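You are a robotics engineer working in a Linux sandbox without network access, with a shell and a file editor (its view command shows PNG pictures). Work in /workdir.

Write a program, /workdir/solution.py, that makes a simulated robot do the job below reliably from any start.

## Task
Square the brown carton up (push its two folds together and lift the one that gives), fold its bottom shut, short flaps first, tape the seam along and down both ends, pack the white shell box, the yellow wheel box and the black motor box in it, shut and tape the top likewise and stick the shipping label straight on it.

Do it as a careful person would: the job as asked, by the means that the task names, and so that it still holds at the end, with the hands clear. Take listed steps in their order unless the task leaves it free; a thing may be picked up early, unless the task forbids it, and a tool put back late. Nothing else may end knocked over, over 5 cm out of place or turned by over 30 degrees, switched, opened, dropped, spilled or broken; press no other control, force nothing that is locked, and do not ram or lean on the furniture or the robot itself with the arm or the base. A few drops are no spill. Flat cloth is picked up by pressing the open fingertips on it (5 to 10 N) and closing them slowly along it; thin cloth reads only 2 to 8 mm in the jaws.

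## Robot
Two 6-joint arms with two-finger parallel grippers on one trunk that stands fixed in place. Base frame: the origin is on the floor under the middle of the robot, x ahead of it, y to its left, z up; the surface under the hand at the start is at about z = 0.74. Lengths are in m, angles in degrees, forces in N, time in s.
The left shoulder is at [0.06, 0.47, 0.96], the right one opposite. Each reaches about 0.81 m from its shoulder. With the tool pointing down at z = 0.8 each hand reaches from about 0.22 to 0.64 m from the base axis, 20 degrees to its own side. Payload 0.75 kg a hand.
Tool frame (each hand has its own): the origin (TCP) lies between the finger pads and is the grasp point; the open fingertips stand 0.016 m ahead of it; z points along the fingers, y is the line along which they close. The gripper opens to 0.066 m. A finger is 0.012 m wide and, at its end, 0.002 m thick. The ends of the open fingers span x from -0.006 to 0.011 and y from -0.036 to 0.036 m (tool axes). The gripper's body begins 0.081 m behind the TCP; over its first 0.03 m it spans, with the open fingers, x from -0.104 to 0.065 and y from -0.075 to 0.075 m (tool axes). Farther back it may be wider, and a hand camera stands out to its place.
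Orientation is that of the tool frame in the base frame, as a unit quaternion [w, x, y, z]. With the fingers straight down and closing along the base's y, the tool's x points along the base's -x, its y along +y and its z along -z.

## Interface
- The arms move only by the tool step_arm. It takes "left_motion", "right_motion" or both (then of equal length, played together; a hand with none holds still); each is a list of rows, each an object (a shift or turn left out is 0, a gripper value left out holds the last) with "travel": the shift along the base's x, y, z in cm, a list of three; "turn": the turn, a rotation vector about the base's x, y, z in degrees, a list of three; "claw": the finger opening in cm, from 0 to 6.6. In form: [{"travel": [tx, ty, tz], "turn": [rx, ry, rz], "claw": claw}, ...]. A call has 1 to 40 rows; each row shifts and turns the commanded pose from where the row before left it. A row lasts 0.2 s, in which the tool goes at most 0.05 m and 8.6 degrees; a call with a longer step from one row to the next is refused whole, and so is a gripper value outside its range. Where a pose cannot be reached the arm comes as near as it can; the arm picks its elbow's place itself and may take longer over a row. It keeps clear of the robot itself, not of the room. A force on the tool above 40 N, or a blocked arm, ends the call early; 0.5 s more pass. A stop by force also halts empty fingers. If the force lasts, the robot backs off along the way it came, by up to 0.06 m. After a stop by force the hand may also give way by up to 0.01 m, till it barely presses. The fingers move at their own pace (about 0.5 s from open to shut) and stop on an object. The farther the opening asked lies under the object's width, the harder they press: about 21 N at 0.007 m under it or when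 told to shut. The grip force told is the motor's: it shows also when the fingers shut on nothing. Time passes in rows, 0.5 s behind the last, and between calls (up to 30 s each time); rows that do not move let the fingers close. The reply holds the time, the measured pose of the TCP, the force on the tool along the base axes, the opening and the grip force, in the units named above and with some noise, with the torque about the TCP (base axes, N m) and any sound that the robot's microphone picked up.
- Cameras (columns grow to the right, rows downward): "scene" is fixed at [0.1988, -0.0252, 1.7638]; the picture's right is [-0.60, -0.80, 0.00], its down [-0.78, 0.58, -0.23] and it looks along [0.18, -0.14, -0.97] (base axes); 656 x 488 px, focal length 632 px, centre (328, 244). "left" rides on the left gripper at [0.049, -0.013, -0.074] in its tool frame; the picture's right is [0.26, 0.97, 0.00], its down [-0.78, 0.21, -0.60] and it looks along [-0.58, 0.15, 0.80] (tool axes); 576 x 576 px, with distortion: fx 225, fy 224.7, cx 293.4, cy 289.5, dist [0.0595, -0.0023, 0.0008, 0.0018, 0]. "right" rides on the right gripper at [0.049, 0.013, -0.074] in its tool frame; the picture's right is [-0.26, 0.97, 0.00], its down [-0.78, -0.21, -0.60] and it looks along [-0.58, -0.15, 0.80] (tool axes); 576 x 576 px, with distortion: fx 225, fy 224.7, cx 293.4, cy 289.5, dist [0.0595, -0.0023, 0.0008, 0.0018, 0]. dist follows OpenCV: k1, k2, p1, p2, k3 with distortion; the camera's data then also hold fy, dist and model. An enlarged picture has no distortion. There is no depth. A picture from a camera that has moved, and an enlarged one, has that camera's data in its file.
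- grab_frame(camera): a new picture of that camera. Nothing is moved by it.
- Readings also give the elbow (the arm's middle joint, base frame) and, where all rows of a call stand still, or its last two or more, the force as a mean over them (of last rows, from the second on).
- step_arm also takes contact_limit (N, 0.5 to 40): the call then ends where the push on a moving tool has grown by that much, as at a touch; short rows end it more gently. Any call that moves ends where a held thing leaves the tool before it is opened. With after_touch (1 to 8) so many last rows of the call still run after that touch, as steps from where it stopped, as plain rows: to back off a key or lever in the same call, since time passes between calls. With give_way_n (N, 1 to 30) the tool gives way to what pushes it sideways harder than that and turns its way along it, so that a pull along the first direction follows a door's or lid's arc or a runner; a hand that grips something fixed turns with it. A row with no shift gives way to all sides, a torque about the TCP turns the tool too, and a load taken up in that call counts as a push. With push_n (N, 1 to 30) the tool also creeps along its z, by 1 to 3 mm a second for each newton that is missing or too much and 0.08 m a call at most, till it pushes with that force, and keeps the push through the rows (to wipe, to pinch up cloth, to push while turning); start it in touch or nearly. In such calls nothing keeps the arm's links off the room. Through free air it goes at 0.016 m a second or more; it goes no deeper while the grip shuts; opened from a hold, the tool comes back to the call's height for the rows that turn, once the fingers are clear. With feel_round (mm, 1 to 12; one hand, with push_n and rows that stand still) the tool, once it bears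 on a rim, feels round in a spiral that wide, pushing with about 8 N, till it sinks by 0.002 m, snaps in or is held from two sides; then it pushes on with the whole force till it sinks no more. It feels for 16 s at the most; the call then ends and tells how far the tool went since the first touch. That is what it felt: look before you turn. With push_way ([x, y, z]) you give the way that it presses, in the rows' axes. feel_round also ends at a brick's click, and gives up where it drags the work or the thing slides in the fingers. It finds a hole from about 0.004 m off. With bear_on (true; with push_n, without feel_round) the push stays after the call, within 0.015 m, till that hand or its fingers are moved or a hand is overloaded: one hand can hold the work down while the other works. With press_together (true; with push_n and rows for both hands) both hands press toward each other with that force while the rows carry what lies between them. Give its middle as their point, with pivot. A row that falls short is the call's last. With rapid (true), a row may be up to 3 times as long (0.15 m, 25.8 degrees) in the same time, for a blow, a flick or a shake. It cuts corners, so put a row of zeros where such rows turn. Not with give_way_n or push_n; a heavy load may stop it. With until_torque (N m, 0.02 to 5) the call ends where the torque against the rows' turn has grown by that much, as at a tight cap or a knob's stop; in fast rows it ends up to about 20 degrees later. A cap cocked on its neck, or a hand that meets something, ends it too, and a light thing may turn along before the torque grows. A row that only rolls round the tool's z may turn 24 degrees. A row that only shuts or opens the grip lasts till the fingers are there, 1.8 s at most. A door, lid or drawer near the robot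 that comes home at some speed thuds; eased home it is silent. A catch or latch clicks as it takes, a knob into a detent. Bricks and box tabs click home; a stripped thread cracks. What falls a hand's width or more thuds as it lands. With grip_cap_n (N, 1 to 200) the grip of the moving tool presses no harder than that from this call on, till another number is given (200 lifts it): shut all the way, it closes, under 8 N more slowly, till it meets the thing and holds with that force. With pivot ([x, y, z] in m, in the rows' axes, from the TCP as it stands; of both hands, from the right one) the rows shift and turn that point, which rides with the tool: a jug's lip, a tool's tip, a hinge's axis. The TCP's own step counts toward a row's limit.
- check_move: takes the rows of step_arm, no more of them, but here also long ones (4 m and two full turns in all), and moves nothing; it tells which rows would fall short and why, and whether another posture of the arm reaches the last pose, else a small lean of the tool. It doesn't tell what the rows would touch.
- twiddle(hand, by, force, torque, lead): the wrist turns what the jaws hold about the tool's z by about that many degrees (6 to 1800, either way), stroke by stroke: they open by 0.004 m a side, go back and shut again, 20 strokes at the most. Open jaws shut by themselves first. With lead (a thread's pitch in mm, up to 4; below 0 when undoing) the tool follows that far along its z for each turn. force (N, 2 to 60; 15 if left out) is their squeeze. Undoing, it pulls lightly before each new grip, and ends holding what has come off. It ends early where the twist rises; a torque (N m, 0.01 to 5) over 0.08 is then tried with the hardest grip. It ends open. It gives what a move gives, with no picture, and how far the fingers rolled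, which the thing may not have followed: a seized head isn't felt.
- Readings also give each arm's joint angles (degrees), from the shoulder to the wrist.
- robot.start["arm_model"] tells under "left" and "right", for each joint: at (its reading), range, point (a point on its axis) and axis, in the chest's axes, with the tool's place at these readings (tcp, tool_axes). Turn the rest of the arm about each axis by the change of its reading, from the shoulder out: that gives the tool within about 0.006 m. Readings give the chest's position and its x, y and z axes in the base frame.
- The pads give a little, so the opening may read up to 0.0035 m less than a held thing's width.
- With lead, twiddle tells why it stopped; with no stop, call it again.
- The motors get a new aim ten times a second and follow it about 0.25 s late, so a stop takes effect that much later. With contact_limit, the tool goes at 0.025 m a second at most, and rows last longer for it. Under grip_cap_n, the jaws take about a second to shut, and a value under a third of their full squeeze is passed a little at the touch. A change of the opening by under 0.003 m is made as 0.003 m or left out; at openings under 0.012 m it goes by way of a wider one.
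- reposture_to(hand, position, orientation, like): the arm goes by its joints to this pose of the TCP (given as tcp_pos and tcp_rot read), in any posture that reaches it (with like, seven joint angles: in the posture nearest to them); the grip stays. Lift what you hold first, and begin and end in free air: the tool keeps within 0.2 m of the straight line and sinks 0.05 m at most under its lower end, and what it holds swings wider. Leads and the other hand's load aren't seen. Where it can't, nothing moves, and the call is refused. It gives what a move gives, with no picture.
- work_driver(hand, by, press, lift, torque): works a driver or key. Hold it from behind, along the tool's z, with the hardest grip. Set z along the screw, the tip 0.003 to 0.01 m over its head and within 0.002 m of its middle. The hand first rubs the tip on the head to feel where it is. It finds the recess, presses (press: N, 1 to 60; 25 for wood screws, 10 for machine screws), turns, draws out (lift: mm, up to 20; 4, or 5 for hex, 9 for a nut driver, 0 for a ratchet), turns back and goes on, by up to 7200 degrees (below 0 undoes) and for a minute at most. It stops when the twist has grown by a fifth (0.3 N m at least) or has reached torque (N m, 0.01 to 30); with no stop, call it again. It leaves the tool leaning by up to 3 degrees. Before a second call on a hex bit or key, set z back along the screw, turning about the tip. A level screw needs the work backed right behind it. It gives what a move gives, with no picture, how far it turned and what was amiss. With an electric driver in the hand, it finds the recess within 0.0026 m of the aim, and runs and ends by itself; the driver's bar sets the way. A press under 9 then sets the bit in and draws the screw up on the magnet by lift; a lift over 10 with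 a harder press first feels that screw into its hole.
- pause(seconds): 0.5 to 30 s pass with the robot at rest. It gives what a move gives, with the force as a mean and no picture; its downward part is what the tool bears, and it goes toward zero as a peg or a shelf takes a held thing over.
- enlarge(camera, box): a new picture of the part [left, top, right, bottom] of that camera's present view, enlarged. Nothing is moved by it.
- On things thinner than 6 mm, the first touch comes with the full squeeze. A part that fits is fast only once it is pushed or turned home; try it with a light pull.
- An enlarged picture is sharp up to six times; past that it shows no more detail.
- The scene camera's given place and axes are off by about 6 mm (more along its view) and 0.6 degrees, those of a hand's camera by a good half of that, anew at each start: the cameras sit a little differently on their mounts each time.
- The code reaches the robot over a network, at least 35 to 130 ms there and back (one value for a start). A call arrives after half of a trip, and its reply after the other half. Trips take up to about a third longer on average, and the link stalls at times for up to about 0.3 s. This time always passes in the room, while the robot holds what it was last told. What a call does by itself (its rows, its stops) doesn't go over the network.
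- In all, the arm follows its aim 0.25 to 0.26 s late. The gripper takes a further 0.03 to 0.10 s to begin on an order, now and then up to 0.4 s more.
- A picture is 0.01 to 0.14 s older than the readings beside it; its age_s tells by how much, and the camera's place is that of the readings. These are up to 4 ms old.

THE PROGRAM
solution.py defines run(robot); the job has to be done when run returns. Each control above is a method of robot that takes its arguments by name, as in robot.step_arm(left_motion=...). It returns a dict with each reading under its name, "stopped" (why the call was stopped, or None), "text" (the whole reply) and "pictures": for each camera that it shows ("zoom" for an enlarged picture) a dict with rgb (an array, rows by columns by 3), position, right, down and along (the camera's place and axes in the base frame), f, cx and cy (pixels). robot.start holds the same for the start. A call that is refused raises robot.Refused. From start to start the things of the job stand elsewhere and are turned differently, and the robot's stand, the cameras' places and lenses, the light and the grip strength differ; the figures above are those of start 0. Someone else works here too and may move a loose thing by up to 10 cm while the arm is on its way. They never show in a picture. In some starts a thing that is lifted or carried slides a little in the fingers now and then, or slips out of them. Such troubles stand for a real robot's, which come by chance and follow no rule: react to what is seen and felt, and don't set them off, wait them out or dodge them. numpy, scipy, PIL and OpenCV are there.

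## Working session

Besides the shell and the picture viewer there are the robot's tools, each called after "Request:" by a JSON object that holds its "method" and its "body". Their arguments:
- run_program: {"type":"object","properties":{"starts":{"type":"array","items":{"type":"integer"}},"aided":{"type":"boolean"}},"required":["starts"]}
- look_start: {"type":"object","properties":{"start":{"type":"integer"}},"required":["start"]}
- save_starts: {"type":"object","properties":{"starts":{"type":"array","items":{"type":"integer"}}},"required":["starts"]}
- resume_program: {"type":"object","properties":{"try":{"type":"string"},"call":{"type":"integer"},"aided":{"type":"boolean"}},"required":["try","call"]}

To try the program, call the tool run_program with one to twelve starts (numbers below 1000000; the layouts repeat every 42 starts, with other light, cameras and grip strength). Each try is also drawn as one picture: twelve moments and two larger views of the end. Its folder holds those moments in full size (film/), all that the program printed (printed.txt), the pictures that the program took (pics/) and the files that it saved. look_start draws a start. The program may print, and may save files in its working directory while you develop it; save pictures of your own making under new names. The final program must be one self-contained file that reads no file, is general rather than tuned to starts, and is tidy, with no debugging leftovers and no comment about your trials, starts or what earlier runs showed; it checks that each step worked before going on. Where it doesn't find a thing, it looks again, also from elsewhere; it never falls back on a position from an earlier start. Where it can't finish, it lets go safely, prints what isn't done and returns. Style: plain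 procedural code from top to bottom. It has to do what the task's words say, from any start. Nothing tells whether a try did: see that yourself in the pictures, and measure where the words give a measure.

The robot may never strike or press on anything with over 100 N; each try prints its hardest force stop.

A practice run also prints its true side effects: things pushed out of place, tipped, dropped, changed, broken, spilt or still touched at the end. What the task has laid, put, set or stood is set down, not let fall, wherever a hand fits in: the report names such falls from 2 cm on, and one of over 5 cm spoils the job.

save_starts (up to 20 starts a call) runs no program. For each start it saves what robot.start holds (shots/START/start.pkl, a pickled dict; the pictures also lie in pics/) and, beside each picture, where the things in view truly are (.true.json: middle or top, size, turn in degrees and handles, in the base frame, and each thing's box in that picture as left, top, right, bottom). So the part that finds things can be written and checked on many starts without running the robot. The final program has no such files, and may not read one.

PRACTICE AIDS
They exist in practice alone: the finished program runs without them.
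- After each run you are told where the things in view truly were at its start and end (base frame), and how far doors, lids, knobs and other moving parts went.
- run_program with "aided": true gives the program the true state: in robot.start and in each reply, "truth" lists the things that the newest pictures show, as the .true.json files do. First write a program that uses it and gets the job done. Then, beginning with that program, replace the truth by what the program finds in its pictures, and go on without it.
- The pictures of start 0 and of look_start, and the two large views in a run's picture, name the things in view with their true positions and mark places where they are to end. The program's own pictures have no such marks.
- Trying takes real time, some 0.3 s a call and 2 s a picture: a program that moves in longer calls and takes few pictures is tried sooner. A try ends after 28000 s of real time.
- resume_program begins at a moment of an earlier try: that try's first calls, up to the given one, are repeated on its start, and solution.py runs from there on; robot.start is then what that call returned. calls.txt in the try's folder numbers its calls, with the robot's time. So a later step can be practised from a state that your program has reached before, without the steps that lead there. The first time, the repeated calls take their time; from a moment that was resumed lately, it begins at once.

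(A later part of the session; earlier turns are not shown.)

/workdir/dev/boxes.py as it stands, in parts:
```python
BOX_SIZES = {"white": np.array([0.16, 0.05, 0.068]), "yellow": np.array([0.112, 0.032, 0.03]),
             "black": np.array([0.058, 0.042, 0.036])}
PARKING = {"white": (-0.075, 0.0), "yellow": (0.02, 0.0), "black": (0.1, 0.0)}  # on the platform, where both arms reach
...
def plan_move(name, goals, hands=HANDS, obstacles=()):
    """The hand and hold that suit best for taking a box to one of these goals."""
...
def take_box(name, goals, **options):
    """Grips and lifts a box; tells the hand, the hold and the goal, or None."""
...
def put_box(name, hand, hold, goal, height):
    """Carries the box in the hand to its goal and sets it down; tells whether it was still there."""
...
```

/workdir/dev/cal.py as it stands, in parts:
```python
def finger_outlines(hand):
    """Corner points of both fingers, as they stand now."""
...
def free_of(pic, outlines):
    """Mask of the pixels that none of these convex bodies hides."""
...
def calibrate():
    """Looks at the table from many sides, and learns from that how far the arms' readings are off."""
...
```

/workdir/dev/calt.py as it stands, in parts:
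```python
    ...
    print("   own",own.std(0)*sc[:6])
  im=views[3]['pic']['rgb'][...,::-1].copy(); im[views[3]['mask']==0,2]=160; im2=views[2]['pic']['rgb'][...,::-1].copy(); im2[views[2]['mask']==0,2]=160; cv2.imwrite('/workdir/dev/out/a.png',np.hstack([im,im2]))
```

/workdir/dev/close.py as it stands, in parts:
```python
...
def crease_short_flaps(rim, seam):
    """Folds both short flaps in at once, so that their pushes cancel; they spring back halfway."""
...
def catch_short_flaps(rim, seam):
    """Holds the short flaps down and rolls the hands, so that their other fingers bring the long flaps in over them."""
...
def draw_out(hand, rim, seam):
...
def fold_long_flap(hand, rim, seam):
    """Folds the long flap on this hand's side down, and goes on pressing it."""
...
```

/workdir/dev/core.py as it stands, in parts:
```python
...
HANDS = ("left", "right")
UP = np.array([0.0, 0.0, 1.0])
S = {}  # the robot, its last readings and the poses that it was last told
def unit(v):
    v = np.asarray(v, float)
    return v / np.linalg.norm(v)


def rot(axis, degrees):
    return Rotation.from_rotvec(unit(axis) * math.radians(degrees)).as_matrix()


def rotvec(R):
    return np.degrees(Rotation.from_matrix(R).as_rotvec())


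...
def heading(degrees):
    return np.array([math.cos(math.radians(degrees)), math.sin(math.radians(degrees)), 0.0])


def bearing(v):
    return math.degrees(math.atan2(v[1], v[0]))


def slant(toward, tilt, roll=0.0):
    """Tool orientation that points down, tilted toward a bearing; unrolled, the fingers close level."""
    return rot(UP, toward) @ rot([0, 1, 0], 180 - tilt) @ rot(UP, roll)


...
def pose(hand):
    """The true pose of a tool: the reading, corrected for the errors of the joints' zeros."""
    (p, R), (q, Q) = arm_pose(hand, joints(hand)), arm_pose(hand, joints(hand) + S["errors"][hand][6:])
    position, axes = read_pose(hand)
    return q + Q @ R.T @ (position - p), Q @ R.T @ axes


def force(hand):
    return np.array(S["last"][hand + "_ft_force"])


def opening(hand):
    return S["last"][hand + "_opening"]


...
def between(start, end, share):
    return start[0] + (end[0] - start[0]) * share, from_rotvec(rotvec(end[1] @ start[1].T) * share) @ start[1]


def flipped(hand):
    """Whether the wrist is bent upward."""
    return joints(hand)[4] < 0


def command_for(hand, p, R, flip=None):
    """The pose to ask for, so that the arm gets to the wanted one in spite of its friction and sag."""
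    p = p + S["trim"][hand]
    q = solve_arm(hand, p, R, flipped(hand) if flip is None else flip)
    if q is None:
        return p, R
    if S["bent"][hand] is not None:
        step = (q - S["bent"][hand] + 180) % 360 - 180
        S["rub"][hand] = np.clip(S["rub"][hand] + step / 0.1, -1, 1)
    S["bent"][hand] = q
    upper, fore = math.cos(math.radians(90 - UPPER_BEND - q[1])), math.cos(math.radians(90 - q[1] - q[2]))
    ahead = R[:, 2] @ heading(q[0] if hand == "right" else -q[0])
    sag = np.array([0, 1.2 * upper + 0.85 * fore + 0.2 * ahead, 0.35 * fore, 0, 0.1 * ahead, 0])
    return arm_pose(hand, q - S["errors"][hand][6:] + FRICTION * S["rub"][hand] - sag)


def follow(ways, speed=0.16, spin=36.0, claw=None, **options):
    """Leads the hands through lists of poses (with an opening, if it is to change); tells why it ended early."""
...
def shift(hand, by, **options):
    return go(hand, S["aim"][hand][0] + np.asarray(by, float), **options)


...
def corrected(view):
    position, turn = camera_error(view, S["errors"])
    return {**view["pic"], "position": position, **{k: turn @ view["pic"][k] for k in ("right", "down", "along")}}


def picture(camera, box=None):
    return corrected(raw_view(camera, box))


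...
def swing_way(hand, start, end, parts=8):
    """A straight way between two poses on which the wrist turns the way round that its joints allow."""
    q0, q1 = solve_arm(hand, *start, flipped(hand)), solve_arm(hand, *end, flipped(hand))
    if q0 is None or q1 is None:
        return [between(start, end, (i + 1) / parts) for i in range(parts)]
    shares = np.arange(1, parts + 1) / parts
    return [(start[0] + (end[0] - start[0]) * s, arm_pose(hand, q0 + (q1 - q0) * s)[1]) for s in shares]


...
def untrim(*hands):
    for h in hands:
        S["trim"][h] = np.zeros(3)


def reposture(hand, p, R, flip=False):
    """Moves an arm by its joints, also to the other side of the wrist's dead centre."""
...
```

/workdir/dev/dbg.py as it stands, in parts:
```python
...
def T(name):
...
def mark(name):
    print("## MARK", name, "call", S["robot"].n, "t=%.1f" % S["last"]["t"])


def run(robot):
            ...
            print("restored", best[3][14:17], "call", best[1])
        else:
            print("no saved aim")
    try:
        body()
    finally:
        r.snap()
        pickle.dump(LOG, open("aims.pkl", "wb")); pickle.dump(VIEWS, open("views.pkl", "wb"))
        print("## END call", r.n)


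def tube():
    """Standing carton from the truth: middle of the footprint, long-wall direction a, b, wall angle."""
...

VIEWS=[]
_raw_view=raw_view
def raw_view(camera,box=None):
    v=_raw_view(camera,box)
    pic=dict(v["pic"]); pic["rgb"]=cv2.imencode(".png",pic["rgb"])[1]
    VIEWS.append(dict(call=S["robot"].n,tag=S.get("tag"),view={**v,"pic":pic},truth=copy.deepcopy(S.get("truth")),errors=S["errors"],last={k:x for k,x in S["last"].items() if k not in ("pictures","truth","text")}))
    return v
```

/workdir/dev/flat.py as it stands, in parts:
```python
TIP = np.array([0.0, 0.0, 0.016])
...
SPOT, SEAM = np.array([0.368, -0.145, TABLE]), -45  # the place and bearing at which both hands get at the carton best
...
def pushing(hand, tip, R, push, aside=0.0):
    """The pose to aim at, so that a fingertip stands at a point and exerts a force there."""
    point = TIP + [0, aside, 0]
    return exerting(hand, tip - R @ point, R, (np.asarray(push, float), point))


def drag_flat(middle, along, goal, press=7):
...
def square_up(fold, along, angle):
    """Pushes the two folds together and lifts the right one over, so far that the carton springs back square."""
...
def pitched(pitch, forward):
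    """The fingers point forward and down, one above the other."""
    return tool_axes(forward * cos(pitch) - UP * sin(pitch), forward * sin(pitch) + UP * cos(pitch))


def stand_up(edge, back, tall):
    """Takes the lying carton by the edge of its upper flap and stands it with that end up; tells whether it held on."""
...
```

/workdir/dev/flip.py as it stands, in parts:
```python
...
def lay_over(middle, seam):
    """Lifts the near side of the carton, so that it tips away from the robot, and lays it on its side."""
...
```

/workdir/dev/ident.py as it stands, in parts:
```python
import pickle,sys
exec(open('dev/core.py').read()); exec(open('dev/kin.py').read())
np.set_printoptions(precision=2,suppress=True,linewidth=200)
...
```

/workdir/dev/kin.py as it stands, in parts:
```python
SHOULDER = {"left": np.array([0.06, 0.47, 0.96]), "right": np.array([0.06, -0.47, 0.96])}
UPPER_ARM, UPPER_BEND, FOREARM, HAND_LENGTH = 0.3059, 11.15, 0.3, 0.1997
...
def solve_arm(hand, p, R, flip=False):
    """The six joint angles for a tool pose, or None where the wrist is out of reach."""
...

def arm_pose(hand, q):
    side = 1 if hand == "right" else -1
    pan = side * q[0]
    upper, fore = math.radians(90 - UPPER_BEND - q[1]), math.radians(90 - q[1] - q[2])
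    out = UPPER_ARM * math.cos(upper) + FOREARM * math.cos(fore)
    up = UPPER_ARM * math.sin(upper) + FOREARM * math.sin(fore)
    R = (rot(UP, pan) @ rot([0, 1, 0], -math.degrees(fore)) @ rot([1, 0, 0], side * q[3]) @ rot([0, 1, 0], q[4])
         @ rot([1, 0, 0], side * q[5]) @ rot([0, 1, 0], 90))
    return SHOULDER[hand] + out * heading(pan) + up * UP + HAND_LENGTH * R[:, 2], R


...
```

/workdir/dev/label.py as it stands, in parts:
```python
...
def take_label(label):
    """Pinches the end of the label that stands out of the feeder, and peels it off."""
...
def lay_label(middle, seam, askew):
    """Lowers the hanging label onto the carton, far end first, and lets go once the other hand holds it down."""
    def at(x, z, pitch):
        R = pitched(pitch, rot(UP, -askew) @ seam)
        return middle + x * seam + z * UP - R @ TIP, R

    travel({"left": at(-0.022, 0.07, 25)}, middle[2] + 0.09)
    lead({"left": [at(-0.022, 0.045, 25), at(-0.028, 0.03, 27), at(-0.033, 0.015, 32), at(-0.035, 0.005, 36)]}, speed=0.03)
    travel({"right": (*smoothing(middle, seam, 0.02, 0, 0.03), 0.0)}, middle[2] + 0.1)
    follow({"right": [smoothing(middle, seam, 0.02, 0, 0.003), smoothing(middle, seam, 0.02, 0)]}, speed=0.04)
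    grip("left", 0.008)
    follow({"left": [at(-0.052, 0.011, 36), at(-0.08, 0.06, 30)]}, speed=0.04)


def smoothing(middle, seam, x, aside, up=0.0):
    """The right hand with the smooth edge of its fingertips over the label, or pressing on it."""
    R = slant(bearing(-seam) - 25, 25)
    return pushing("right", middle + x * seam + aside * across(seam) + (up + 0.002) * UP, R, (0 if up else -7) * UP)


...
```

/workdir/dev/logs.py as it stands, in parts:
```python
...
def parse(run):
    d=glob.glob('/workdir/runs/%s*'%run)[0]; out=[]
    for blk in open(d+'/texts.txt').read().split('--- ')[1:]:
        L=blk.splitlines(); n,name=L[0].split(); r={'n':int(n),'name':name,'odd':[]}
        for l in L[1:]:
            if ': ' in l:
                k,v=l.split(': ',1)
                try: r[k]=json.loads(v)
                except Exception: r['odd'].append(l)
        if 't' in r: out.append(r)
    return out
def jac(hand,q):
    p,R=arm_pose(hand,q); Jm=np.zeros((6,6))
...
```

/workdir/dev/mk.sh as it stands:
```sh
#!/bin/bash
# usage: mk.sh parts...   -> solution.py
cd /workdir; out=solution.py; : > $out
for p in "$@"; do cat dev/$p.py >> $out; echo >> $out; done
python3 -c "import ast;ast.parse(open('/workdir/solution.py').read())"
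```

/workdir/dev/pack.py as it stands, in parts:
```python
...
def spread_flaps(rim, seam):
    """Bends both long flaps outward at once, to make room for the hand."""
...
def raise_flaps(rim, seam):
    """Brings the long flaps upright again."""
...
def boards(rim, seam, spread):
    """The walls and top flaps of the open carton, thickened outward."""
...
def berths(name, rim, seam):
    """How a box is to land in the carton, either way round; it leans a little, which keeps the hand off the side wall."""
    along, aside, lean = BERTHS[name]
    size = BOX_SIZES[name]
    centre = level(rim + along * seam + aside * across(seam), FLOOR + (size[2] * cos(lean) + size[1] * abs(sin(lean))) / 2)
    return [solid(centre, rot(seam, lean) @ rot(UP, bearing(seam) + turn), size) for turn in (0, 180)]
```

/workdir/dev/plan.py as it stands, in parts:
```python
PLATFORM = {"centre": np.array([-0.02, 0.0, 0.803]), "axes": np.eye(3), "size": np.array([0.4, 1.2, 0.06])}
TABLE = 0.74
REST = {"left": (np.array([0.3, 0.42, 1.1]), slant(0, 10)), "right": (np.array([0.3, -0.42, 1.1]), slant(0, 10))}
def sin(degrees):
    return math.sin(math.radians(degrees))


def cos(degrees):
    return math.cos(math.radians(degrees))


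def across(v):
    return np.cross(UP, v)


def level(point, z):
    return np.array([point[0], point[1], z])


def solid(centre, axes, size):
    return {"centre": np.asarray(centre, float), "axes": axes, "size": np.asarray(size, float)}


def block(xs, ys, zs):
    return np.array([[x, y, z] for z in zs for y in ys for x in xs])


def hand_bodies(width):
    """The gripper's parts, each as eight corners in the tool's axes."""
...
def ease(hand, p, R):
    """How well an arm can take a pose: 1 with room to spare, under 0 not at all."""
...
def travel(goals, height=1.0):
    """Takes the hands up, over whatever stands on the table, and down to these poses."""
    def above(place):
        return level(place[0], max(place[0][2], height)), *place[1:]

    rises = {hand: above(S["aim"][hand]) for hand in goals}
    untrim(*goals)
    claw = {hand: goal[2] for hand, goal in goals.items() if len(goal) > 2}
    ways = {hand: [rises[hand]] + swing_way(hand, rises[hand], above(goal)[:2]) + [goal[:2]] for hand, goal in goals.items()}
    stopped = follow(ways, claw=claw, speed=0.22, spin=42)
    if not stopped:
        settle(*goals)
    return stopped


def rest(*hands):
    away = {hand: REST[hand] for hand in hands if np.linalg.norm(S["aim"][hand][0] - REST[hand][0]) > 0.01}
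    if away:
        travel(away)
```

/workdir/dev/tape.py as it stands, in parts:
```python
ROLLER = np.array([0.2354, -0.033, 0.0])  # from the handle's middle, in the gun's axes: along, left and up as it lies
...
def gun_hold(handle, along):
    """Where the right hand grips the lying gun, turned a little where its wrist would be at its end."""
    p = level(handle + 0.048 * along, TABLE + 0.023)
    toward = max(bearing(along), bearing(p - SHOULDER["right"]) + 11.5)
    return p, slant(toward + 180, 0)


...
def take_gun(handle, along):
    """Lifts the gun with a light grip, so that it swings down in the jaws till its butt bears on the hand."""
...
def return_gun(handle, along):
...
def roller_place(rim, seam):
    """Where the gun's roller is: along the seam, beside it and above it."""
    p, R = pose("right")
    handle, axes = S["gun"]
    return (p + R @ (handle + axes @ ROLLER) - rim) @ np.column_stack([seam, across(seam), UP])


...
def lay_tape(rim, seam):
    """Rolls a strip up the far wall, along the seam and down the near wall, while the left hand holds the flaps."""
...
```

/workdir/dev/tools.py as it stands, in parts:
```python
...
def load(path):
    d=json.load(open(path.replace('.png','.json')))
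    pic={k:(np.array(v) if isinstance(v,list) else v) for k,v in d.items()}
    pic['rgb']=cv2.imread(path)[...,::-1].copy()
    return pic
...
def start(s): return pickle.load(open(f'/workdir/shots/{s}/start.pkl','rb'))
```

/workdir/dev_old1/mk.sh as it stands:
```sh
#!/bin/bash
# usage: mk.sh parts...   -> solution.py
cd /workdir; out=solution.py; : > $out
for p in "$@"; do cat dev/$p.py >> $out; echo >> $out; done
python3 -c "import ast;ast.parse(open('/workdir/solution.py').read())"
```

```bash
cd /workdir && python3 - <<'E'
s=open('dev/label.py').read()
s=s[:s.index("def smoothing")].replace("smoothing(","dabbing(")+'''def dabbing(middle, seam, x, aside, up=0.0):
    """The right hand with its fingertips over the label, or pressing on it."""
    R = slant(bearing(-seam) - 25, 25)
    return pushing("right", middle + x * seam + aside * across(seam) + (up + 0.002) * UP, R, (0 if up else -5) * UP)


def press_label(middle, seam):
    """Presses the label down all over; a stroke would drag the light carton along."""
    spots = [(x, aside) for aside in (0, 0.019, -0.019) for x in np.linspace(0.038, -0.038, 7)]
    travel({"right": (*dabbing(middle, seam, *spots[0], 0.03), 0.0)}, middle[2] + 0.1)
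    follow({"right": [dabbing(middle, seam, *spot, up) for spot in spots for up in (0.012, 0.004, 0, 0, 0, 0.012, 0.012)]})
'''
open('dev/label.py','w').write(s)
E
cat > dev/look.py <<'E'


CAMERA = np.array([0.049, 0.0, -0.074])  # in the tool's axes


def viewpoint(hand, target, side, distance, slope):
    """A pose from which the hand's camera sees a point clear of the fingers, from about that bearing."""
    def pose_from(turn):
        R = slant(side + turn + 180, slope - 12)
        return target + distance * (sin(slope) * heading(side + turn) + cos(slope) * UP) - R @ CAMERA, R, 0.066

    return pose_from(max(range(-180, 180, 10), key=lambda turn: ease(hand, *pose_from(turn)[:2]) - abs(turn) / 120))


def sight(camera):
    """A new picture, with a mask of what the robot doesn't hide in it."""
    pic = picture(camera)
    return {**pic, "mask": free_of(pic, robot_outlines(camera))}


def robot_outlines(camera):
    outlines = [] if camera == "scene" else finger_outlines(camera)
    for hand in set(HANDS) - {camera}:
        p, R = pose(hand)
        outlines += [p + (1.1 * body - 0.1 * body.mean(0)) @ R.T for body in hand_bodies(opening(hand))]
        knots = [p - HAND_LENGTH * R[:, 2], np.array(S["last"][hand + "_elbow"]), SHOULDER[hand]]
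        cube = block(*[(-0.045, 0.045)] * 3)
        outlines += [np.vstack([one + cube, two + cube]) for one, two in zip(knots, knots[1:])]
    return outlines


def look(target, distance, slope=42, height=1.05, **sides):
    """Pictures of a point, taken by these hands from these bearings."""
    travel({hand: viewpoint(hand, target, side, distance, slope) for hand, side in sides.items()}, height)
    return [sight(hand) for hand in sides]
E
cat > dev/job.py <<'E'


class Trouble(Exception):
    """A step of the job can't be done."""


def need(result, why):
    if result is None or result is False:
        raise Trouble(why)
    return result


def get_bearings():
    views = dev_calibrate()
    survey(views)


def move_box(name, goals, height, **options):
    for _ in range(3):
        plan = take_box(name, goals, **options)
        if plan and put_box(name, *plan, height):
            return find_box(name, plan[0])
        search(name)
    raise Trouble(f"the {name} box can't be moved")


def parking(name):
    size = BOX_SIZES[name]
    centre = [*PARKING[name], PLATFORM["centre"][2] + (PLATFORM["size"][2] + size[2]) / 2]
    return [solid(centre, rot(UP, yaw), size) for yaw in (90, -90)]


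def clear_table():
    waiting = list(BOX_SIZES)
    while waiting:
        name = need(next((name for name in waiting if plan_move(name, parking(name))), None), "no box can be reached")
        move_box(name, parking(name), 0.96)
        waiting.remove(name)


def see_lying():
    return find_carton(look(S["carton"]["middle"], 0.36, 32, 1.0, left=110, right=-110), "lying")


def square():
    flat = see_lying()
    middle = flat["middle"]
    goal = np.array([np.clip(middle[0], 0.33, 0.39), max(-0.2, S["things"]["gun"]["centre"][1] + 0.35), middle[2]])
    if np.linalg.norm(goal - middle) > 0.025:
        rest("left")
        drag_flat(middle, flat["axes"][:, 0], goal)
        flat["middle"] = goal
        flat = see_lying()
    for _ in range(4):
        along = flat["axes"][:, 0]
        square_up(flat["middle"] - (0.111 + 0.075 * cos(flat["shear"])) * along, along, flat["shear"])
        flat = see_lying()
        if flat["shear"] > 80:
            return
    raise Trouble("the carton doesn't stay square")


def stand(tall):
    carton = S["carton"]
    along, _, front = carton["axes"].T
    edge = carton["middle"] + 0.075 * cos(carton["shear"]) * along + (0.075 * sin(carton["shear"]) + 0.0018) * UP + 0.0505 * front
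    edge += 0.076 * (cos(carton["flaps"][2]) * front - sin(carton["flaps"][2]) * UP)
    rest("left")
    need(stand_up(edge, -front, tall), "the carton slipped")
    S["carton"] = {**carton, "middle": level(SPOT, TABLE + tall - 0.1265), "axes": rot(UP, SEAM)}
    see_standing()


def see_standing(*hands):
    """The middle of the carton's rim, and the way that its seam runs."""
    rim = S["carton"]["middle"] + 0.0505 * UP
    sides = {"left": 90, "right": -90}
    pics = look(rim, 0.3, height=rim[2] + 0.14, **{hand: sides[hand] for hand in hands or HANDS})
    if hands:
        pics += look(rim, 0.3, height=rim[2] + 0.14, **{hand: sides[hand] + (-50 if hand == "right" else 60) for hand in hands})
    carton = find_carton(pics, "standing")
    return carton["middle"] + 0.0505 * UP, carton["axes"][:, 0]


def standing():
    return S["carton"]["middle"] + 0.0505 * UP, S["carton"]["axes"][:, 0]


def shut():
    crease_short_flaps(*standing())
    rim, seam = see_standing()
    need(catch_short_flaps(rim, seam) is None, "the flaps jammed")
    for hand in ("right", "left"):
        draw_out(hand, rim, seam)
        rim, seam = see_standing(hand)
        need(fold_long_flap(hand, rim, seam) is None, "a long flap jammed")
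    untrim("right")
    shift("right", 0.07 * UP - 0.04 * across(seam))
    see_standing("right")


def tape():
    gun = S["things"]["gun"]
    p, R = gun_hold(gun["centre"] + gun["axes"] @ [-0.094, -0.018, 0], gun["axes"][:, 0])
    look(gun["centre"], 0.32, 25, 1.05, right=150)
    sight("right")
    travel({"right": (p + 0.12 * UP, R, 0.05)}, 1.05)
    handle, along = find_gun()
    need(take_gun(handle, along), "the gun slipped")
    see_gun()
    S["frame"] = standing()
    lay_tape(*standing())
    return_gun(handle, along)
    find_gun()
    see_standing()


def turn_over():
    lay_over(*standing())
    S["carton"]["middle"] = np.array([0.385, -0.11, TABLE + 0.0785])
    see_lying()
    stand(0.177)


def pack():
    spread_flaps(*standing())
    for name in ("black", "yellow", "white"):
        rim, seam = see_standing()
        move_box(name, berths(name, rim, seam), 1.0, hands=["right"], obstacles=boards(rim, seam, -max(S["carton"]["flaps"][2:])))
    raise_flaps(*see_standing())
    see_standing()


def stick_label():
    label = find_label(look(S["things"]["label"]["centre"], 0.22, 30, 1.0, left=180))
    ahead = label["axes"][:, 0]
    rim, seam = standing()
    middle = rim + 0.044 * across(seam) + 0.0035 * UP
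    travel({"left": (label["centre"] - 0.07 * ahead + 0.012 * UP - pitched(25, ahead) @ TIP, pitched(25, ahead), 0.03),
            "right": viewpoint("right", middle, -90, 0.24, 35)})
    label = find_label([sight("left")])
    take_label(label)
    find_label([sight("left")])
    lay_label(middle, seam, 0)
    label = find_label(look(middle, 0.22, 30, 0.95, left=110, right=-110))
    rest("left")
    press_label(level(label["centre"], middle[2]), seam)
    find_label(look(middle, 0.22, 30, 0.95, left=110, right=-110))


def body():
    steps = [get_bearings, clear_table, square, lambda: stand(0.253), shut, tape, turn_over, pack, shut, tape, stick_label]
    names = "bearings clear square stand shut tape turn pack shut2 tape2 label".split()
    try:
        for name, step in list(zip(names, steps))[names.index(globals().get("FIRST", "bearings")):]:
            S["step"] = name
            step()
            mark(name)
            if name == globals().get("LAST"):
                return
        rest(*HANDS)
        sight("scene")
    except (Trouble, S["robot"].Refused) as why:
        print("TROUBLE in", S["step"], why)
        sight("scene")
E
cat > dev/stubs.py <<'E'

TRUE_NAMES={"white":"white shell box","yellow":"yellow wheel box","black":"black motor box","feeder":"label feeder","gun":"red tape gun","label":"shipping label"}
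def listed(name): return any(t["name"]==name for t in S["truth"])
def look_for(name,cams=("scene","right","left")):
    if listed(name): return T(name)
    for cam in cams:
        _raw_view(cam)
        if listed(name): return T(name)
    return None
def true_thing(name):
    t=look_for(TRUE_NAMES[name])
    if t is None: return None
    yaw=t["yaw"]+(90 if name=="label" else 0); old=S["things"].get(name)
    if name in BOX_SIZES and old is not None and heading(yaw)@old["axes"][:,0]<0: yaw+=180
    size=BOX_SIZES.get(name,{"feeder":np.array([0.12,0.118,0.075]),"gun":np.array([0.32,0.13,0.06]),"label":np.array([0.09,0.06,0.02])}.get(name))
    return solid(t["centre"],rot(UP,yaw),size)
def find_box(name,hand):
    pics=[sight(hand)]; t=true_thing(name); log_look("box",pics,S["things"].get(name),t,name=name)
    if t is None: print("box not listed",name); return S["things"][name]
    if np.linalg.norm(t["centre"]-S["things"][name]["centre"])>0.012: print("   box",name,"is off by",t["centre"]-S["things"][name]["centre"])
    S["things"][name]=t
    return t
def search(name):
    print("SEARCH",name); rest(*HANDS); _raw_view("scene"); S["things"][name]=true_thing(name) or S["things"][name]
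def find_label(pics):
    t=true_thing("label"); log_look("label",pics,S["things"].get("label"),t)
    if t: 
        tt=T("shipping label"); print("   label",t["centre"],"yaw %.0f seam %.1f"%(bearing(t["axes"][:,0]),bearing(S["carton"]["axes"][:,0])),tt["tilt"],tt["foot_top_z"]); S["things"]["label"]=t
    return S["things"]["label"]
def dev_calibrate():
    key="%.4f_%.4f_%.4f"%tuple(S["robot"].start["left_tcp_pos"]); f="/workdir/dev/out/calcache/%s.pkl"%key; views=[]
    if os.path.exists(f) and not globals().get("FRESH"): S["errors"]=pickle.load(open(f,"rb"))["errors"]; print("cached cal",key)
    else:
        views,doubt=calibrate(); pickle.dump(dict(errors=S["errors"],doubt=doubt,truth=S["truth"]),open("cal_%s.pkl"%key,"wb"))
    for h in HANDS: S["aim"][h]=pose(h); S["bent"][h]=None
    rest(*HANDS)
    for h in HANDS: reposture(h,*REST[h])
    return views
def survey(views):
    S["things"]={}
    pics=[{**corrected(v),"mask":v["mask"]} for v in views]+[sight(c) for c in ("scene","left","right")]
    for k in TRUE_NAMES:
        t=true_thing(k)
        if t is None:
            look(np.array([0.45,-0.45 if k=="gun" else 0.15,TABLE]),0.35,25,**{"right" if k=="gun" else "left":180}); t=true_thing(k)
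        if t: S["things"][k]=t
    S["carton"]=true_carton("lying"); log_look("survey",pics,None,{**S["things"],"carton":S["carton"]})
    print("survey",list(S["things"]))
def true_carton(posture):
    for cams in ((),("scene",),("right","left")):
        for cam in cams: _raw_view(cam)
        d={t["name"][13:]:T(t["name"]) for t in S["truth"] if t["name"].startswith("brown carton") and "centre" in t and "inside" not in t["name"]}
        th=[180-d[k]["now"] if k=="back wall" else d[k]["now"] for k in d if k.endswith(" wall") and "now" in d[k]]
        if len(d)>=4 and th: break
    th=np.mean(th) if th else S["carton"]["shear"]
    slope=np.array([cos(th),sin(th),0]); N={"left":np.cross(slope,UP),"front":np.array([0,1.,0])}; N["right"]=-N["left"]; N["back"]=-N["front"]
    O={"left":np.array([0.11,0,0]),"right":np.array([-0.11,0,0]),"front":0.075*slope,"back":-0.075*slope}
    src=[];dst=[]
    for k,t in d.items():
        side=k.split()[0] if k else "front"; o=O[side]+0.0018*N[side]
        if k.endswith("flap"):
            z=UP if "bottom" in k else -UP; o=o+0.0505*z+0.038*(z*cos(t["now"])-N[side]*sin(t["now"]))
        src.append(o); dst.append(t["centre"])
    src=np.array(src,float); dst=np.array(dst); R=Rotation.align_vectors(dst-dst.mean(0),src-src.mean(0))[0].as_matrix(); m=dst.mean(0)-R@src.mean(0)
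    if posture=="standing": sz=np.sign(R[2,2]); sx=np.sign(R[:,0]@heading(SEAM)); sy=sx*sz
    else: sy=np.sign(R[2,1]); sz=-np.sign(R[0,2]); sx=sy*sz
    A=R*[sx,sy,sz]; end="bottom" if sz>0 else "top"; far="top" if sz>0 else "bottom"
    order=(["left","right"][::int(sx)])+(["front","back"][::int(sy)])
    flaps=np.array([d[n+" "+end+" flap"]["now"] if n+" "+end+" flap" in d else np.nan for n in order])
    fars=[d[n+" "+far+" flap"]["now"] for n in order if n+" "+far+" flap" in d]
    X=unit(level(A[:,0],0)); B=np.column_stack([X,across(X),UP]) if posture=="standing" else np.column_stack([X,UP,-across(X)])
    return dict(middle=m,axes=B,shear=th if sx*sy>0 else 180-th,flaps=flaps,far=fars,tilt=np.linalg.norm(rotvec(A@B.T)))
def find_carton(pics,posture):
    c=true_carton(posture); log_look("carton",pics,S["carton"],c,posture=posture)
    print("   %s %.3f %.3f %.3f brg %.1f th %.1f tilt %.1f"%(posture[:5],*c["middle"],bearing(c["axes"][:,0]),c["shear"],c["tilt"]),c["flaps"].round())
    c["flaps"]=np.where(np.isnan(c["flaps"]),np.nan_to_num(S["carton"]["flaps"]),c["flaps"]); S["carton"]=c
    return c
E
cat > dev/gundbg.py <<'E'
def find_gun():
    pics=[sight("right")]; t=look_for("red tape gun",("scene","left")) or T("red tape gun")
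    log_look("gun",pics,S["things"]["gun"],t); S["things"]["gun"]=solid(t["centre"],rot(UP,t["yaw"]),S["things"]["gun"]["size"])
    print("   gun",t["centre"],t["yaw"])
    return np.array(t["handles"][0]),heading(t["yaw"])
def gun_truth():
    """handle and axes u, v, w in the tool's frame from the truth (assumes v along the closing direction)"""
    t=T("red tape gun"); p,R=pose("right")
    c=np.array(t["centre"]); h=np.array(t["handles"][0])
    d=unit(c-h); w=unit(np.cross(d,-R[:,1]))
    u=rot(w,-10.7)@d; v=np.cross(w,u)
    return R.T@(h-p), R.T@np.column_stack([u,v,w])
def see_gun():
    pics=[sight("right")]
    if look_for("red tape gun",("scene","left")): S["gun"]=gun_truth(); log_look("held",pics,None,S["gun"],pose=pose("right"))
    else: print("gun not seen")
def gl(tag):
    if not any(t["name"]=="red tape gun" for t in S["truth"]): print(tag,"gun not listed",file=SIDE); return
    rim,X=S["frame"]; p,R=pose("right"); h,G=gun_truth(); u=G[:,0]; L=np.column_stack([X,across(X),UP]); c=T("brown carton")
    print("%-8s"%tag,"roll",((p+R@(h+G@ROLLER)-rim)@L*1000).round().astype(int),"est",(roller_place(rim,X)*1000).round().astype(int),"pry %.1f piv %.1f"%(math.degrees(math.asin(u[1])),math.degrees(math.asin(u[2]))),
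      "F",(force("right")@L).round().astype(int),"ease %.1f"%ease("right",p,R),file=SIDE)
E
python3 - <<'E'
s=open('/workdir/dev/dbg.py').read()
i=s.index("VIEWS=[]")
s=s[:i]+'''VIEWS=[]
_raw_view=raw_view
def log_look(kind,pics,guess,true,**more):
    pics=[{**p,"rgb":cv2.imencode(".png",p["rgb"])[1],"mask":cv2.imencode(".png",p["mask"])[1]} for p in pics]
    VIEWS.append(copy.deepcopy(dict(kind=kind,call=S["robot"].n,step=S.get("step"),pics=pics,guess=guess,true=true,truth=S.get("truth"),things=S.get("things"),carton=S.get("carton"),
        poses={h:(*pose(h),opening(h)) for h in HANDS},**more)))
import builtins,io
SIDE=io.StringIO()
def print(*a,file=None,**k):
    builtins.print(*a,file=SIDE,**k)
    if file is None: builtins.print(*a,file=LOGF,**k)
LOGF=io.StringIO()
'''
s=s.replace('''        print("## END call", r.n)''','''        print("## END call", r.n)
        open("log.txt","w").write(LOGF.getvalue()); open("side.txt","w").write(SIDE.getvalue())
        builtins.print("\\n".join(LOGF.getvalue().splitlines()[-globals().get("TAIL",3):]))''')
s=s.replace('''        body()
    finally''','''        body()
    except Exception:
        import traceback; print(traceback.format_exc())
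    finally''')
open('/workdir/dev/dbg.py','w').write(s)
E
cat > dev/x.py <<'E'
FRESH=True
E
cat > dev/b.sh <<'E'
#!/bin/bash
cd /workdir; bash dev/mk.sh core kin plan close cal look boxes flat tape flip pack label job dbg gundbg stubs x
E
bash dev/b.sh; grep -n "def park_box" -A8 dev/boxes.py | head -3
```

```text
92:def park_box(name):
93-    """Sets a box aside on the robot's platform."""
94-    size = BOX_SIZES[name]
```

```bash
cd /workdir && python3 - <<'E'
s=open('dev/boxes.py').read()
open('dev/boxes.py','w').write(s[:s.index("\n\ndef park_box")])
E
bash dev/b.sh; python3 -m pyflakes solution.py 2>/dev/null | head
```

```text
(no output)
```

Request:
{"method": "run_program", "body": {"starts": [0,32], "aided": true}}

```text
start 0: the program ran to its end; ended at 184 s after 127 calls; force stops 0; side effects: sold shell is still touched; sold wheels is still touched; sold motor is still touched; picture: runs/097_start0/film.png
truly, at the start (base frame, m): brown carton middle [0.361, -0.189, 0.742], turned -67.0 degrees; white shell box middle [0.282, 0.018, 0.774], turned -160.0 degrees; brown carton inside top [0.32, -0.206, 0.818], turned -67.0 degrees; yellow wheel box middle [0.316, 0.117, 0.755], turned 4.0 degrees; black motor box middle [0.331, 0.189, 0.758], turned -32.0 degrees; shipping label middle [0.459, 0.133, 0.815], turned -82.0 degrees; label feeder middle [0.496, 0.138, 0.777], turned -82.0 degrees; brown carton left top flap middle [0.426, -0.123, 0.748], turned to 0.0 degrees (shut 90.0, open 0.0); brown carton back wall middle [0.42, -0.327, 0.751], turned to 178.0 degrees (shut 90.0, open 0.0); brown carton left wall middle [0.348, -0.156, 0.748], turned to 2.0 degrees (shut 90.0, open 0.0); brown carton back top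 flap middle [0.502, -0.292, 0.751], turned to 0.0 degrees (shut 90.0, open 0.0); brown carton back bottom flap middle [0.338, -0.361, 0.751], turned to 0.0 degrees (shut 90.0, open 0.0); brown carton front top flap middle [0.443, -0.154, 0.742], turned to 0.0 degrees (shut 90.0, open 0.0); brown carton left bottom flap middle [0.269, -0.19, 0.748], turned to 0.0 degrees (shut 90.0, open 0.0); red tape gun middle [0.389, -0.549, 0.769], turned 7.0 degrees; brown carton front bottom flap middle [0.28, -0.223, 0.742], turned to 0.0 degrees (shut 90.0, open 0.0)
truly, at the end (base frame, m): brown carton middle [0.365, -0.13, 0.742], turned -68.0 degrees; white shell box middle [-0.082, 0.012, 0.867], turned -91.0 degrees; brown carton inside top [0.324, -0.147, 0.818], turned -68.0 degrees; yellow wheel box middle [0.014, -0.009, 0.848], turned -90.0 degrees; black motor box middle [0.095, -0.007, 0.851], turned -91.0 degrees; shipping label middle [0.459, 0.133, 0.815], turned -82.0 degrees; brown carton right wall middle [0.435, -0.301, 0.744], turned to 2.0 degrees (shut 90.0, open 0.0); brown carton right bottom flap middle [0.356, -0.333, 0.744], turned to 0.0 degrees (shut 90.0, open 0.0); brown carton back wall middle [0.422, -0.269, 0.751], turned to 178.0 degrees (shut 90.0, open 0.0); brown carton right top flap middle [0.514, -0.269, 0.744], turned to -0.0 degrees (shut 90.0, open 0.0); brown carton left wall middle [0.352, -0.097, 0.748], turned to 2.0 degrees (shut 90.0, open 0.0); red tape gun middle [0.389, -0.549, 0.769], turned 7.0 degrees; brown carton back bottom flap middle [0.339, -0.302, 0.751], turned to 0.0 degrees (shut 90.0, open 0.0); brown carton left top flap middle [0.431, -0.065, 0.748], turned to 0.0 degrees (shut 90.0, open 0.0); brown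 carton back top flap middle [0.504, -0.235, 0.751], turned to 0.0 degrees (shut 90.0, open 0.0); brown carton left bottom flap middle [0.273, -0.129, 0.748], turned to 0.0 degrees (shut 90.0, open 0.0)
truly, parts that move: brown carton left top flap turns from 90 (shut) to 0 (open) degrees: 0 at the start, 0 to 0 on the way, 0 at the end; brown carton back wall turns from 90 (shut) to 0 (open) degrees: 178 at the start, 178 to 178 on the way, 178 at the end; brown carton left wall turns from 90 (shut) to 0 (open) degrees: 2 at the start, 2 to 2 on the way, 2 at the end; brown carton back top flap turns from 90 (shut) to 0 (open) degrees: 0 at the start, 0 to 0 on the way, 0 at the end; brown carton back bottom flap turns from 90 (shut) to 0 (open) degrees: 0 at the start, 0 to 0 on the way, 0 at the end; brown carton front top flap turns from 90 (shut) to 0 (open) degrees: 0 at the start, 0 to 0.1 on the way, 0.1 at the end; brown carton left bottom flap turns from 90 (shut) to 0 (open) degrees: 0 at the start, 0 to 0 on the way, 0 at the end; brown carton front bottom flap turns from 90 (shut) to 0 (open) degrees: 0 at the start, 0 to 0.1 on the way, 0.1 at the end
   lying 0.388 -0.199 0.746 brg -67.9 th 2.0 tilt 0.0 [ 0.  0.  0. nan]
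TROUBLE in square the carton doesn't stay square
## END call 127

start 32: the program ran to its end; ended at 61 s after 40 calls; force stops 0; side effects: none; picture: runs/097_start32/film.png
truly, at the start (base frame, m): brown carton middle [0.424, -0.041, 0.742], turned -67.0 degrees; white shell box middle [0.557, 0.174, 0.774], turned 21.0 degrees; brown carton inside top [0.383, -0.058, 0.818], turned -67.0 degrees; yellow wheel box middle [0.348, 0.156, 0.755], turned 122.0 degrees; black motor box middle [0.368, 0.301, 0.758], turned -63.0 degrees; shipping label middle [0.509, 0.303, 0.815], turned -84.0 degrees; brown carton left bottom flap middle [0.332, -0.041, 0.748], turned to 0.0 degrees (shut 90.0, open 0.0); brown carton front bottom flap middle [0.342, -0.075, 0.742], turned to 0.0 degrees (shut 90.0, open 0.0); brown carton left wall middle [0.41, -0.008, 0.748], turned to 2.0 degrees (shut 90.0, open 0.0); brown carton back bottom flap middle [0.4, -0.213, 0.751], turned to 0.0 degrees (shut 90.0, open 0.0); brown carton back wall middle [0.482, -0.179, 0.751], turned to 178.0 degrees (shut 90.0, open 0.0); brown carton left top flap middle [0.488, 0.025, 0.748], turned to 0.0 degrees (shut 90.0, open 0.0); brown carton front top flap middle [0.506, -0.006, 0.742], turned to 0.0 degrees (shut 90.0, open 0.0); brown carton back top flap middle [0.564, -0.145, 0.751], turned to 0.0 degrees (shut 90.0, open 0.0); label feeder middle [0.547, 0.307, 0.777], turned -84.0 degrees; red tape gun middle [0.489, -0.399, 0.769], turned 7.0 degrees
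truly, at the end (base frame, m): brown carton middle [0.424, -0.041, 0.742], turned -67.0 degrees; white shell box middle [0.557, 0.174, 0.774], turned 21.0 degrees; brown carton inside top [0.383, -0.058, 0.818], turned -67.0 degrees; yellow wheel box middle [0.348, 0.156, 0.755], turned 122.0 degrees; black motor box middle [0.368, 0.301, 0.758], turned -63.0 degrees; shipping label middle [0.509, 0.303, 0.815], turned -84.0 degrees; gold trophy middle [0.355, -0.635, 0.777], turned -84.0 degrees; red tape gun middle [0.489, -0.399, 0.769], turned 7.0 degrees; red tote middle [0.475, 0.57, 0.754], turned -90.0 degrees; silver trophy middle [0.445, -0.635, 0.777], turned -99.0 degrees; brown carton back bottom flap middle [0.4, -0.213, 0.751], turned to 0.0 degrees (shut 90.0, open 0.0); label feeder middle [0.547, 0.307, 0.777], turned -84.0 degrees
truly, parts that move: brown carton left bottom flap turns from 90 (shut) to 0 (open) degrees: 0 at the start, 0 to 0 on the way, 0 at the end; brown carton front bottom flap turns from 90 (shut) to 0 (open) degrees: 0 at the start, 0 to 0 on the way, 0 at the end; brown carton left wall turns from 90 (shut) to 0 (open) degrees: 2 at the start, 2 to 2 on the way, 2 at the end; brown carton back bottom flap turns from 90 (shut) to 0 (open) degrees: 0 at the start, 0 to 0 on the way, 0 at the end; brown carton back wall turns from 90 (shut) to 0 (open) degrees: 178 at the start, 178 to 178 on the way, 178 at the end; brown carton left top flap turns from 90 (shut) to 0 (open) degrees: 0 at the start, 0 to 0 on the way, 0 at the end; brown carton front top flap turns from 90 (shut) to 0 (open) degrees: 0 at the start, 0 to 0 on the way, 0 at the end; brown carton back top flap turns from 90 (shut) to 0 (open) degrees: 0 at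 the start, 0 to 0 on the way, 0 at the end
KeyError: 'carton'

## END call 40
```

```bash
cd /workdir; cat runs/097_start0/log.txt; cat runs/097_start32/log.txt
```

```text
survey ['white', 'yellow', 'black', 'feeder', 'gun', 'label']
## MARK bearings call 43 t=64.0
   box white is off by [-0.012  0.012  0.   ]
   box yellow is off by [-0.011 -0.009 -0.   ]
   box black is off by [-0.01  -0.007 -0.   ]
## MARK clear call 87 t=135.8
  !! call 88 left hand out of reach, approached as far as the arm can: row 14 (row 14: the arm is stretched; short by 0.016 m and 2.0 degrees)
   lying 0.386 -0.258 0.746 brg -67.0 th 2.0 tilt 0.1 [nan  0.  0.  0.]
  !! call 91 left hand out of reach, approached as far as the arm can: row 1 (row 1: the arm is stretched; short by 0.008 m and 1.0 degrees)
  !! call 96 left hand out of reach, approached as far as the arm can: row 5 (row 5: the arm is stretched; short by 0.003 m and 0.0 degrees)
   lying 0.388 -0.199 0.746 brg -67.9 th 2.0 tilt 0.1 [nan  0.  0.  0.]
  !! call 99 left hand out of reach, approached as far as the arm can: row 1 (row 1: the arm is stretched; short by 0.009 m and 1.0 degrees)
  !! call 100 stopped in row 29 (left hand): the arm was blocked; the commanded pose is now the measured one
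  !! call 101 left hand out of reach, approached as far as the arm can: row 1 (row 1: joint 2, 3 at its end (1 is at the shoulder); short by 0.007 m and 4.0 degrees)
  !! call 102 left hand out of reach, approached as far as the arm can: row 1 (row 1: joint 2, 3 at its end (1 is at the shoulder); short by 0.008 m and 4.0 degrees)
  !! call 103 left hand out of reach, approached as far as the arm can: row 1 (row 1: the arm is stretched; short by 0.009 m and 1.0 degrees)
   lying 0.388 -0.199 0.746 brg -67.9 th 2.0 tilt 0.1 [0. 0. 0. 0.]
  !! call 106 left hand out of reach, approached as far as the arm can: row 1 (row 1: the arm is stretched; short by 0.008 m and 0.0 degrees)
  !! call 107 left hand out of reach, approached as far as the arm can: row 14 (row 14: the arm can't take that pose from this posture; short by 0.008 m and 2.0 degrees) / stopped in row 14 (left hand): the arm was blocked; the comman
  !! call 108 left hand out of reach, approached as far as the arm can: row 1 (row 1: joint 2, 3 at its end (1 is at the shoulder); short by 0.017 m and 8.0 degrees)
  !! call 109 left hand out of reach, approached as far as the arm can: row 1 (row 1: joint 2, 3 at its end (1 is at the shoulder); short by 0.014 m and 8.0 degrees)
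  !! call 110 left hand out of reach, approached as far as the arm can: row 1 (row 1: the arm is stretched; short by 0.009 m and 1.0 degrees)
   lying 0.388 -0.199 0.746 brg -67.9 th 2.0 tilt 0.1 [0. 0. 0. 0.]
  !! call 113 left hand out of reach, approached as far as the arm can: row 1 (row 1: the arm is stretched; short by 0.02 m and 1.0 degrees)
  !! call 114 left hand out of reach, approached as far as the arm can: row 1 (row 1: joint 2, 3 at its end (1 is at the shoulder); short by 0.006 m and 3.0 degrees)
  !! call 115 left hand out of reach, approached as far as the arm can: row 1 (row 1: joint 3 at its end (1 is at the shoulder); short by 0.016 m and 8.0 degrees)
  !! call 116 left hand out of reach, approached as far as the arm can: row 1 (row 1: joint 3 at its end (1 is at the shoulder); short by 0.014 m and 8.0 degrees)
  !! call 117 left hand out of reach, approached as far as the arm can: row 1 (row 1: the arm is stretched; short by 0.017 m and 1.0 degrees)
   lying 0.389 -0.199 0.746 brg -67.9 th 2.0 tilt 0.1 [ 0.  0. nan  0.]
  !! call 120 left hand out of reach, approached as far as the arm can: row 1 (row 1: the arm is stretched; short by 0.027 m and 2.0 degrees)
  !! call 121 left hand out of reach, approached as far as the arm can: row 19 (row 19: the arm can't take that pose from this posture; short by 0.005 m and 1.0 degrees) / stopped in row 20 (left hand): the arm was blocked; the comman
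  !! call 122 left hand out of reach, approached as far as the arm can: row 1 (row 1: joint 3 at its end (1 is at the shoulder); short by 0.016 m and 7.0 degrees)
  !! call 123 left hand out of reach, approached as far as the arm can: row 1 (row 1: joint 3 at its end (1 is at the shoulder); short by 0.018 m and 7.0 degrees)
  !! call 124 left hand out of reach, approached as far as the arm can: row 2 (row 2: the arm is stretched; short by 0.007 m and 0.0 degrees)
   lying 0.388 -0.199 0.746 brg -67.9 th 2.0 tilt 0.0 [ 0.  0.  0. nan]
TROUBLE in square the carton doesn't stay square
## END call 127
Traceback (most recent call last):
  File "solution.py", line 1493, in run
    body()
    ~~~~^^
  File "solution.py", line 1350, in body
    step()
    ~~~~^^
  File "solution.py", line 1208, in get_bearings
    survey(views)
    ~~~~~~^^^^^^^
  File "solution.py", line 1616, in survey
    S["carton"]=true_carton("lying"); log_look("survey",pics,None,{**S["things"],"carton":S["carton"]})
                ~~~~~~~~~~~^^^^^^^^^
  File "solution.py", line 1624, in true_carton
    th=np.mean(th) if th else S["carton"]["shear"]
                              ~^^^^^^^^^^
KeyError: 'carton'

## END call 40
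```

```bash
cd /workdir && for s in 0 32; do ls -l --time-style=full-iso runs/097_start$s | awk '{print $7,$9}' | cut -c1-8,19-; ls runs/097_start$s/pics | wc -l; ls -l --time-style=full-iso runs/097_start$s/pics | awk '{print $7}' | sort | sed -n '2p;$p'; done; nproc; cat runs/097_start0/calls.txt | sed -n '28,45p'
```

```text
 
15:39:42 aims.pkl
15:35:08 cal_0.3499_0.0541_0.9653.pkl
00:00:00 calls.txt
15:40:11 film
00:00:00 film.png
15:39:42 log.txt
15:39:42 pics
15:39:42 printed.txt
15:39:42 side.txt
15:33:19 solution.py
15:39:42 texts.txt
15:39:42 views.pkl
98
00:00:00.000000000
00:00:00.000000000
 
15:35:49 aims.pkl
15:35:08 cal_0.3094_0.1730_1.0942.pkl
00:00:00 calls.txt
15:35:59 film
00:00:00 film.png
15:35:49 log.txt
15:35:49 pics
15:35:49 printed.txt
15:35:49 side.txt
15:33:19 solution.py
15:35:49 texts.txt
15:35:49 views.pkl
58
00:00:00.000000000
00:00:00.000000000
2
28 23.9 s grab_frame
29 24.1 s enlarge
30 56.6 s step_arm
31 57.5 s step_arm
32 58.3 s step_arm
33 59.1 s reposture_to
34 59.9 s reposture_to
35 60.0 s grab_frame
36 60.1 s grab_frame
37 60.2 s grab_frame
38 60.3 s grab_frame
39 60.3 s grab_frame
40 60.4 s grab_frame
41 63.2 s step_arm
42 64.0 s step_arm
43 64.1 s grab_frame
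44 71.0 s step_arm
45 71.8 s step_arm
```

```bash
cd /workdir && python3 - <<'E'
s=open('dev/core.py').read()
s=s.replace('''    p = p + S["trim"][hand]
    q = solve''','''    p = within_reach(hand, p + S["trim"][hand], R, 0.598)
    q = solve''')
s=s.replace('''    q0, q1 = solve_arm(hand, *start, flipped(hand)), solve_arm(hand, *end, flipped(hand))
    if q0 is None or q1 is None:
        return [between(start, end, (i + 1) / parts) for i in range(parts)]
    shares = np.arange(1, parts + 1) / parts
    return [(start[0] + (end[0] - start[0]) * s, arm_pose(hand, q0 + (q1 - q0) * s)[1]) for s in shares]
''','''    q0, q1 = [solve_arm(hand, within_reach(hand, p, R, 0.6), R) for p, R in (start, end)]
    way = [(start[0] + (end[0] - start[0]) * s, arm_pose(hand, q0 + (q1 - q0) * s)[1]) for s in np.arange(1, parts) / parts]
    return [(within_reach(hand, p, R), R) for p, R in way] + [end]
''')
open('dev/core.py','w').write(s)
s=open('dev/kin.py').read()
s=s.replace('''def arm_pose(''','''def within_reach(hand, p, R, span=0.585):
    """The place, drawn in toward the shoulder where it would stretch the arm too far."""
    wrist = p - HAND_LENGTH * R[:, 2] - SHOULDER[hand]
    return p - unit(wrist) * max(0.0, np.linalg.norm(wrist) - span)


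def arm_pose(''')
open('dev/kin.py','w').write(s)
s=open('dev/plan.py').read()
s=s.replace('''    def above(place):
        return level(place[0], max(place[0][2], height)), *place[1:]

    rises = {hand: above(S["aim"][hand]) for hand in goals}''','''    def above(hand, p, R, *_):
        return within_reach(hand, level(p, max(p[2], height)), R), R

    rises = {hand: above(hand, *S["aim"][hand]) for hand in goals}''').replace("above(goal)[:2])","above(hand, *goal))")
open('dev/plan.py','w').write(s)
s=open('dev/look.py').read()
old=s[s.index("    def pose_from"):s.index("def sight")]
s=s.replace(old,'''    def pose_from(turn, flatter):
        R = slant(side + turn + 180, slope + flatter - 12)
        return target + distance * (sin(slope + flatter) * heading(side + turn) + cos(slope + flatter) * UP) - R @ CAMERA, R, 0.066

    def worth(choice):
        return min(0.6, ease(hand, *pose_from(*choice)[:2])) - abs(choice[0]) / 200 - choice[1] / 80

    return pose_from(*max(itertools.product(range(-180, 180, 10), (0, 8, 16, 24)), key=worth))


''')
open('dev/look.py','w').write(s)
s=open('dev/stubs.py').read()
s=s.replace('''else S["carton"]["shear"]''','''else S.get("carton",{"shear":2})["shear"]''').replace('''    S["carton"]=true_carton("lying"); log_look''','''    if not listed("brown carton left wall"): look(np.array([0.42,-0.15,TABLE]),0.35,25,right=-150)
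    S["carton"]=true_carton("lying"); log_look''')
open('dev/stubs.py','w').write(s)
E
cat > dev/looks.py <<'E'
import pickle,glob,cv2,numpy as np
def looks(pattern):
    out=[]
    for f in sorted(glob.glob('/workdir/runs/%s/views.pkl'%pattern)):
        for v in pickle.load(open(f,'rb')):
            if "kind" in v: v["run"]=f.split('/')[3]; out.append(v)
    return out
def unpack(v): return [{**p,"rgb":cv2.imdecode(p["rgb"],1),"mask":cv2.imdecode(p["mask"],0)} for p in v["pics"]]
def tile(ims,cols,scale=1.0,out='/workdir/dev/out/a.png',labels=None):
    h=max(i.shape[0] for i in ims); w=max(i.shape[1] for i in ims); rows=-(-len(ims)//cols)
    S=np.zeros((rows*h,cols*w,3),np.uint8)
    for k,i in enumerate(ims):
        i=np.ascontiguousarray(i[...,::-1])
        if labels: cv2.putText(i,labels[k],(3,16),0,0.6,(0,0,0),3); cv2.putText(i,labels[k],(3,16),0,0.6,(0,255,255),1)
        S[k//cols*h:k//cols*h+i.shape[0],k%cols*w:k%cols*w+i.shape[1]]=i
    cv2.imwrite(out,cv2.resize(S,None,fx=scale,fy=scale,interpolation=cv2.INTER_AREA))
E
python3 - <<'E'
import sys; sys.path.insert(0,'/workdir/dev')
from looks import *
L=looks('097_start0'); print([(v["kind"],v["call"]) for v in L])
ims=[]
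for v in (L[1],L[3],L[7],L[8]):
    for p in unpack(v): ims.append(np.where(p["mask"][...,None]>0,p["rgb"],p["rgb"]//2+np.array([60,0,0],np.uint8)))
tile(ims,3,0.9)
E
```

```text
[('survey', 43), ('box', 46), ('box', 57), ('box', 61), ('box', 72), ('box', 76), ('box', 87), ('carton', 90), ('carton', 98), ('carton', 105), ('carton', 112), ('carton', 119), ('carton', 126)]
```

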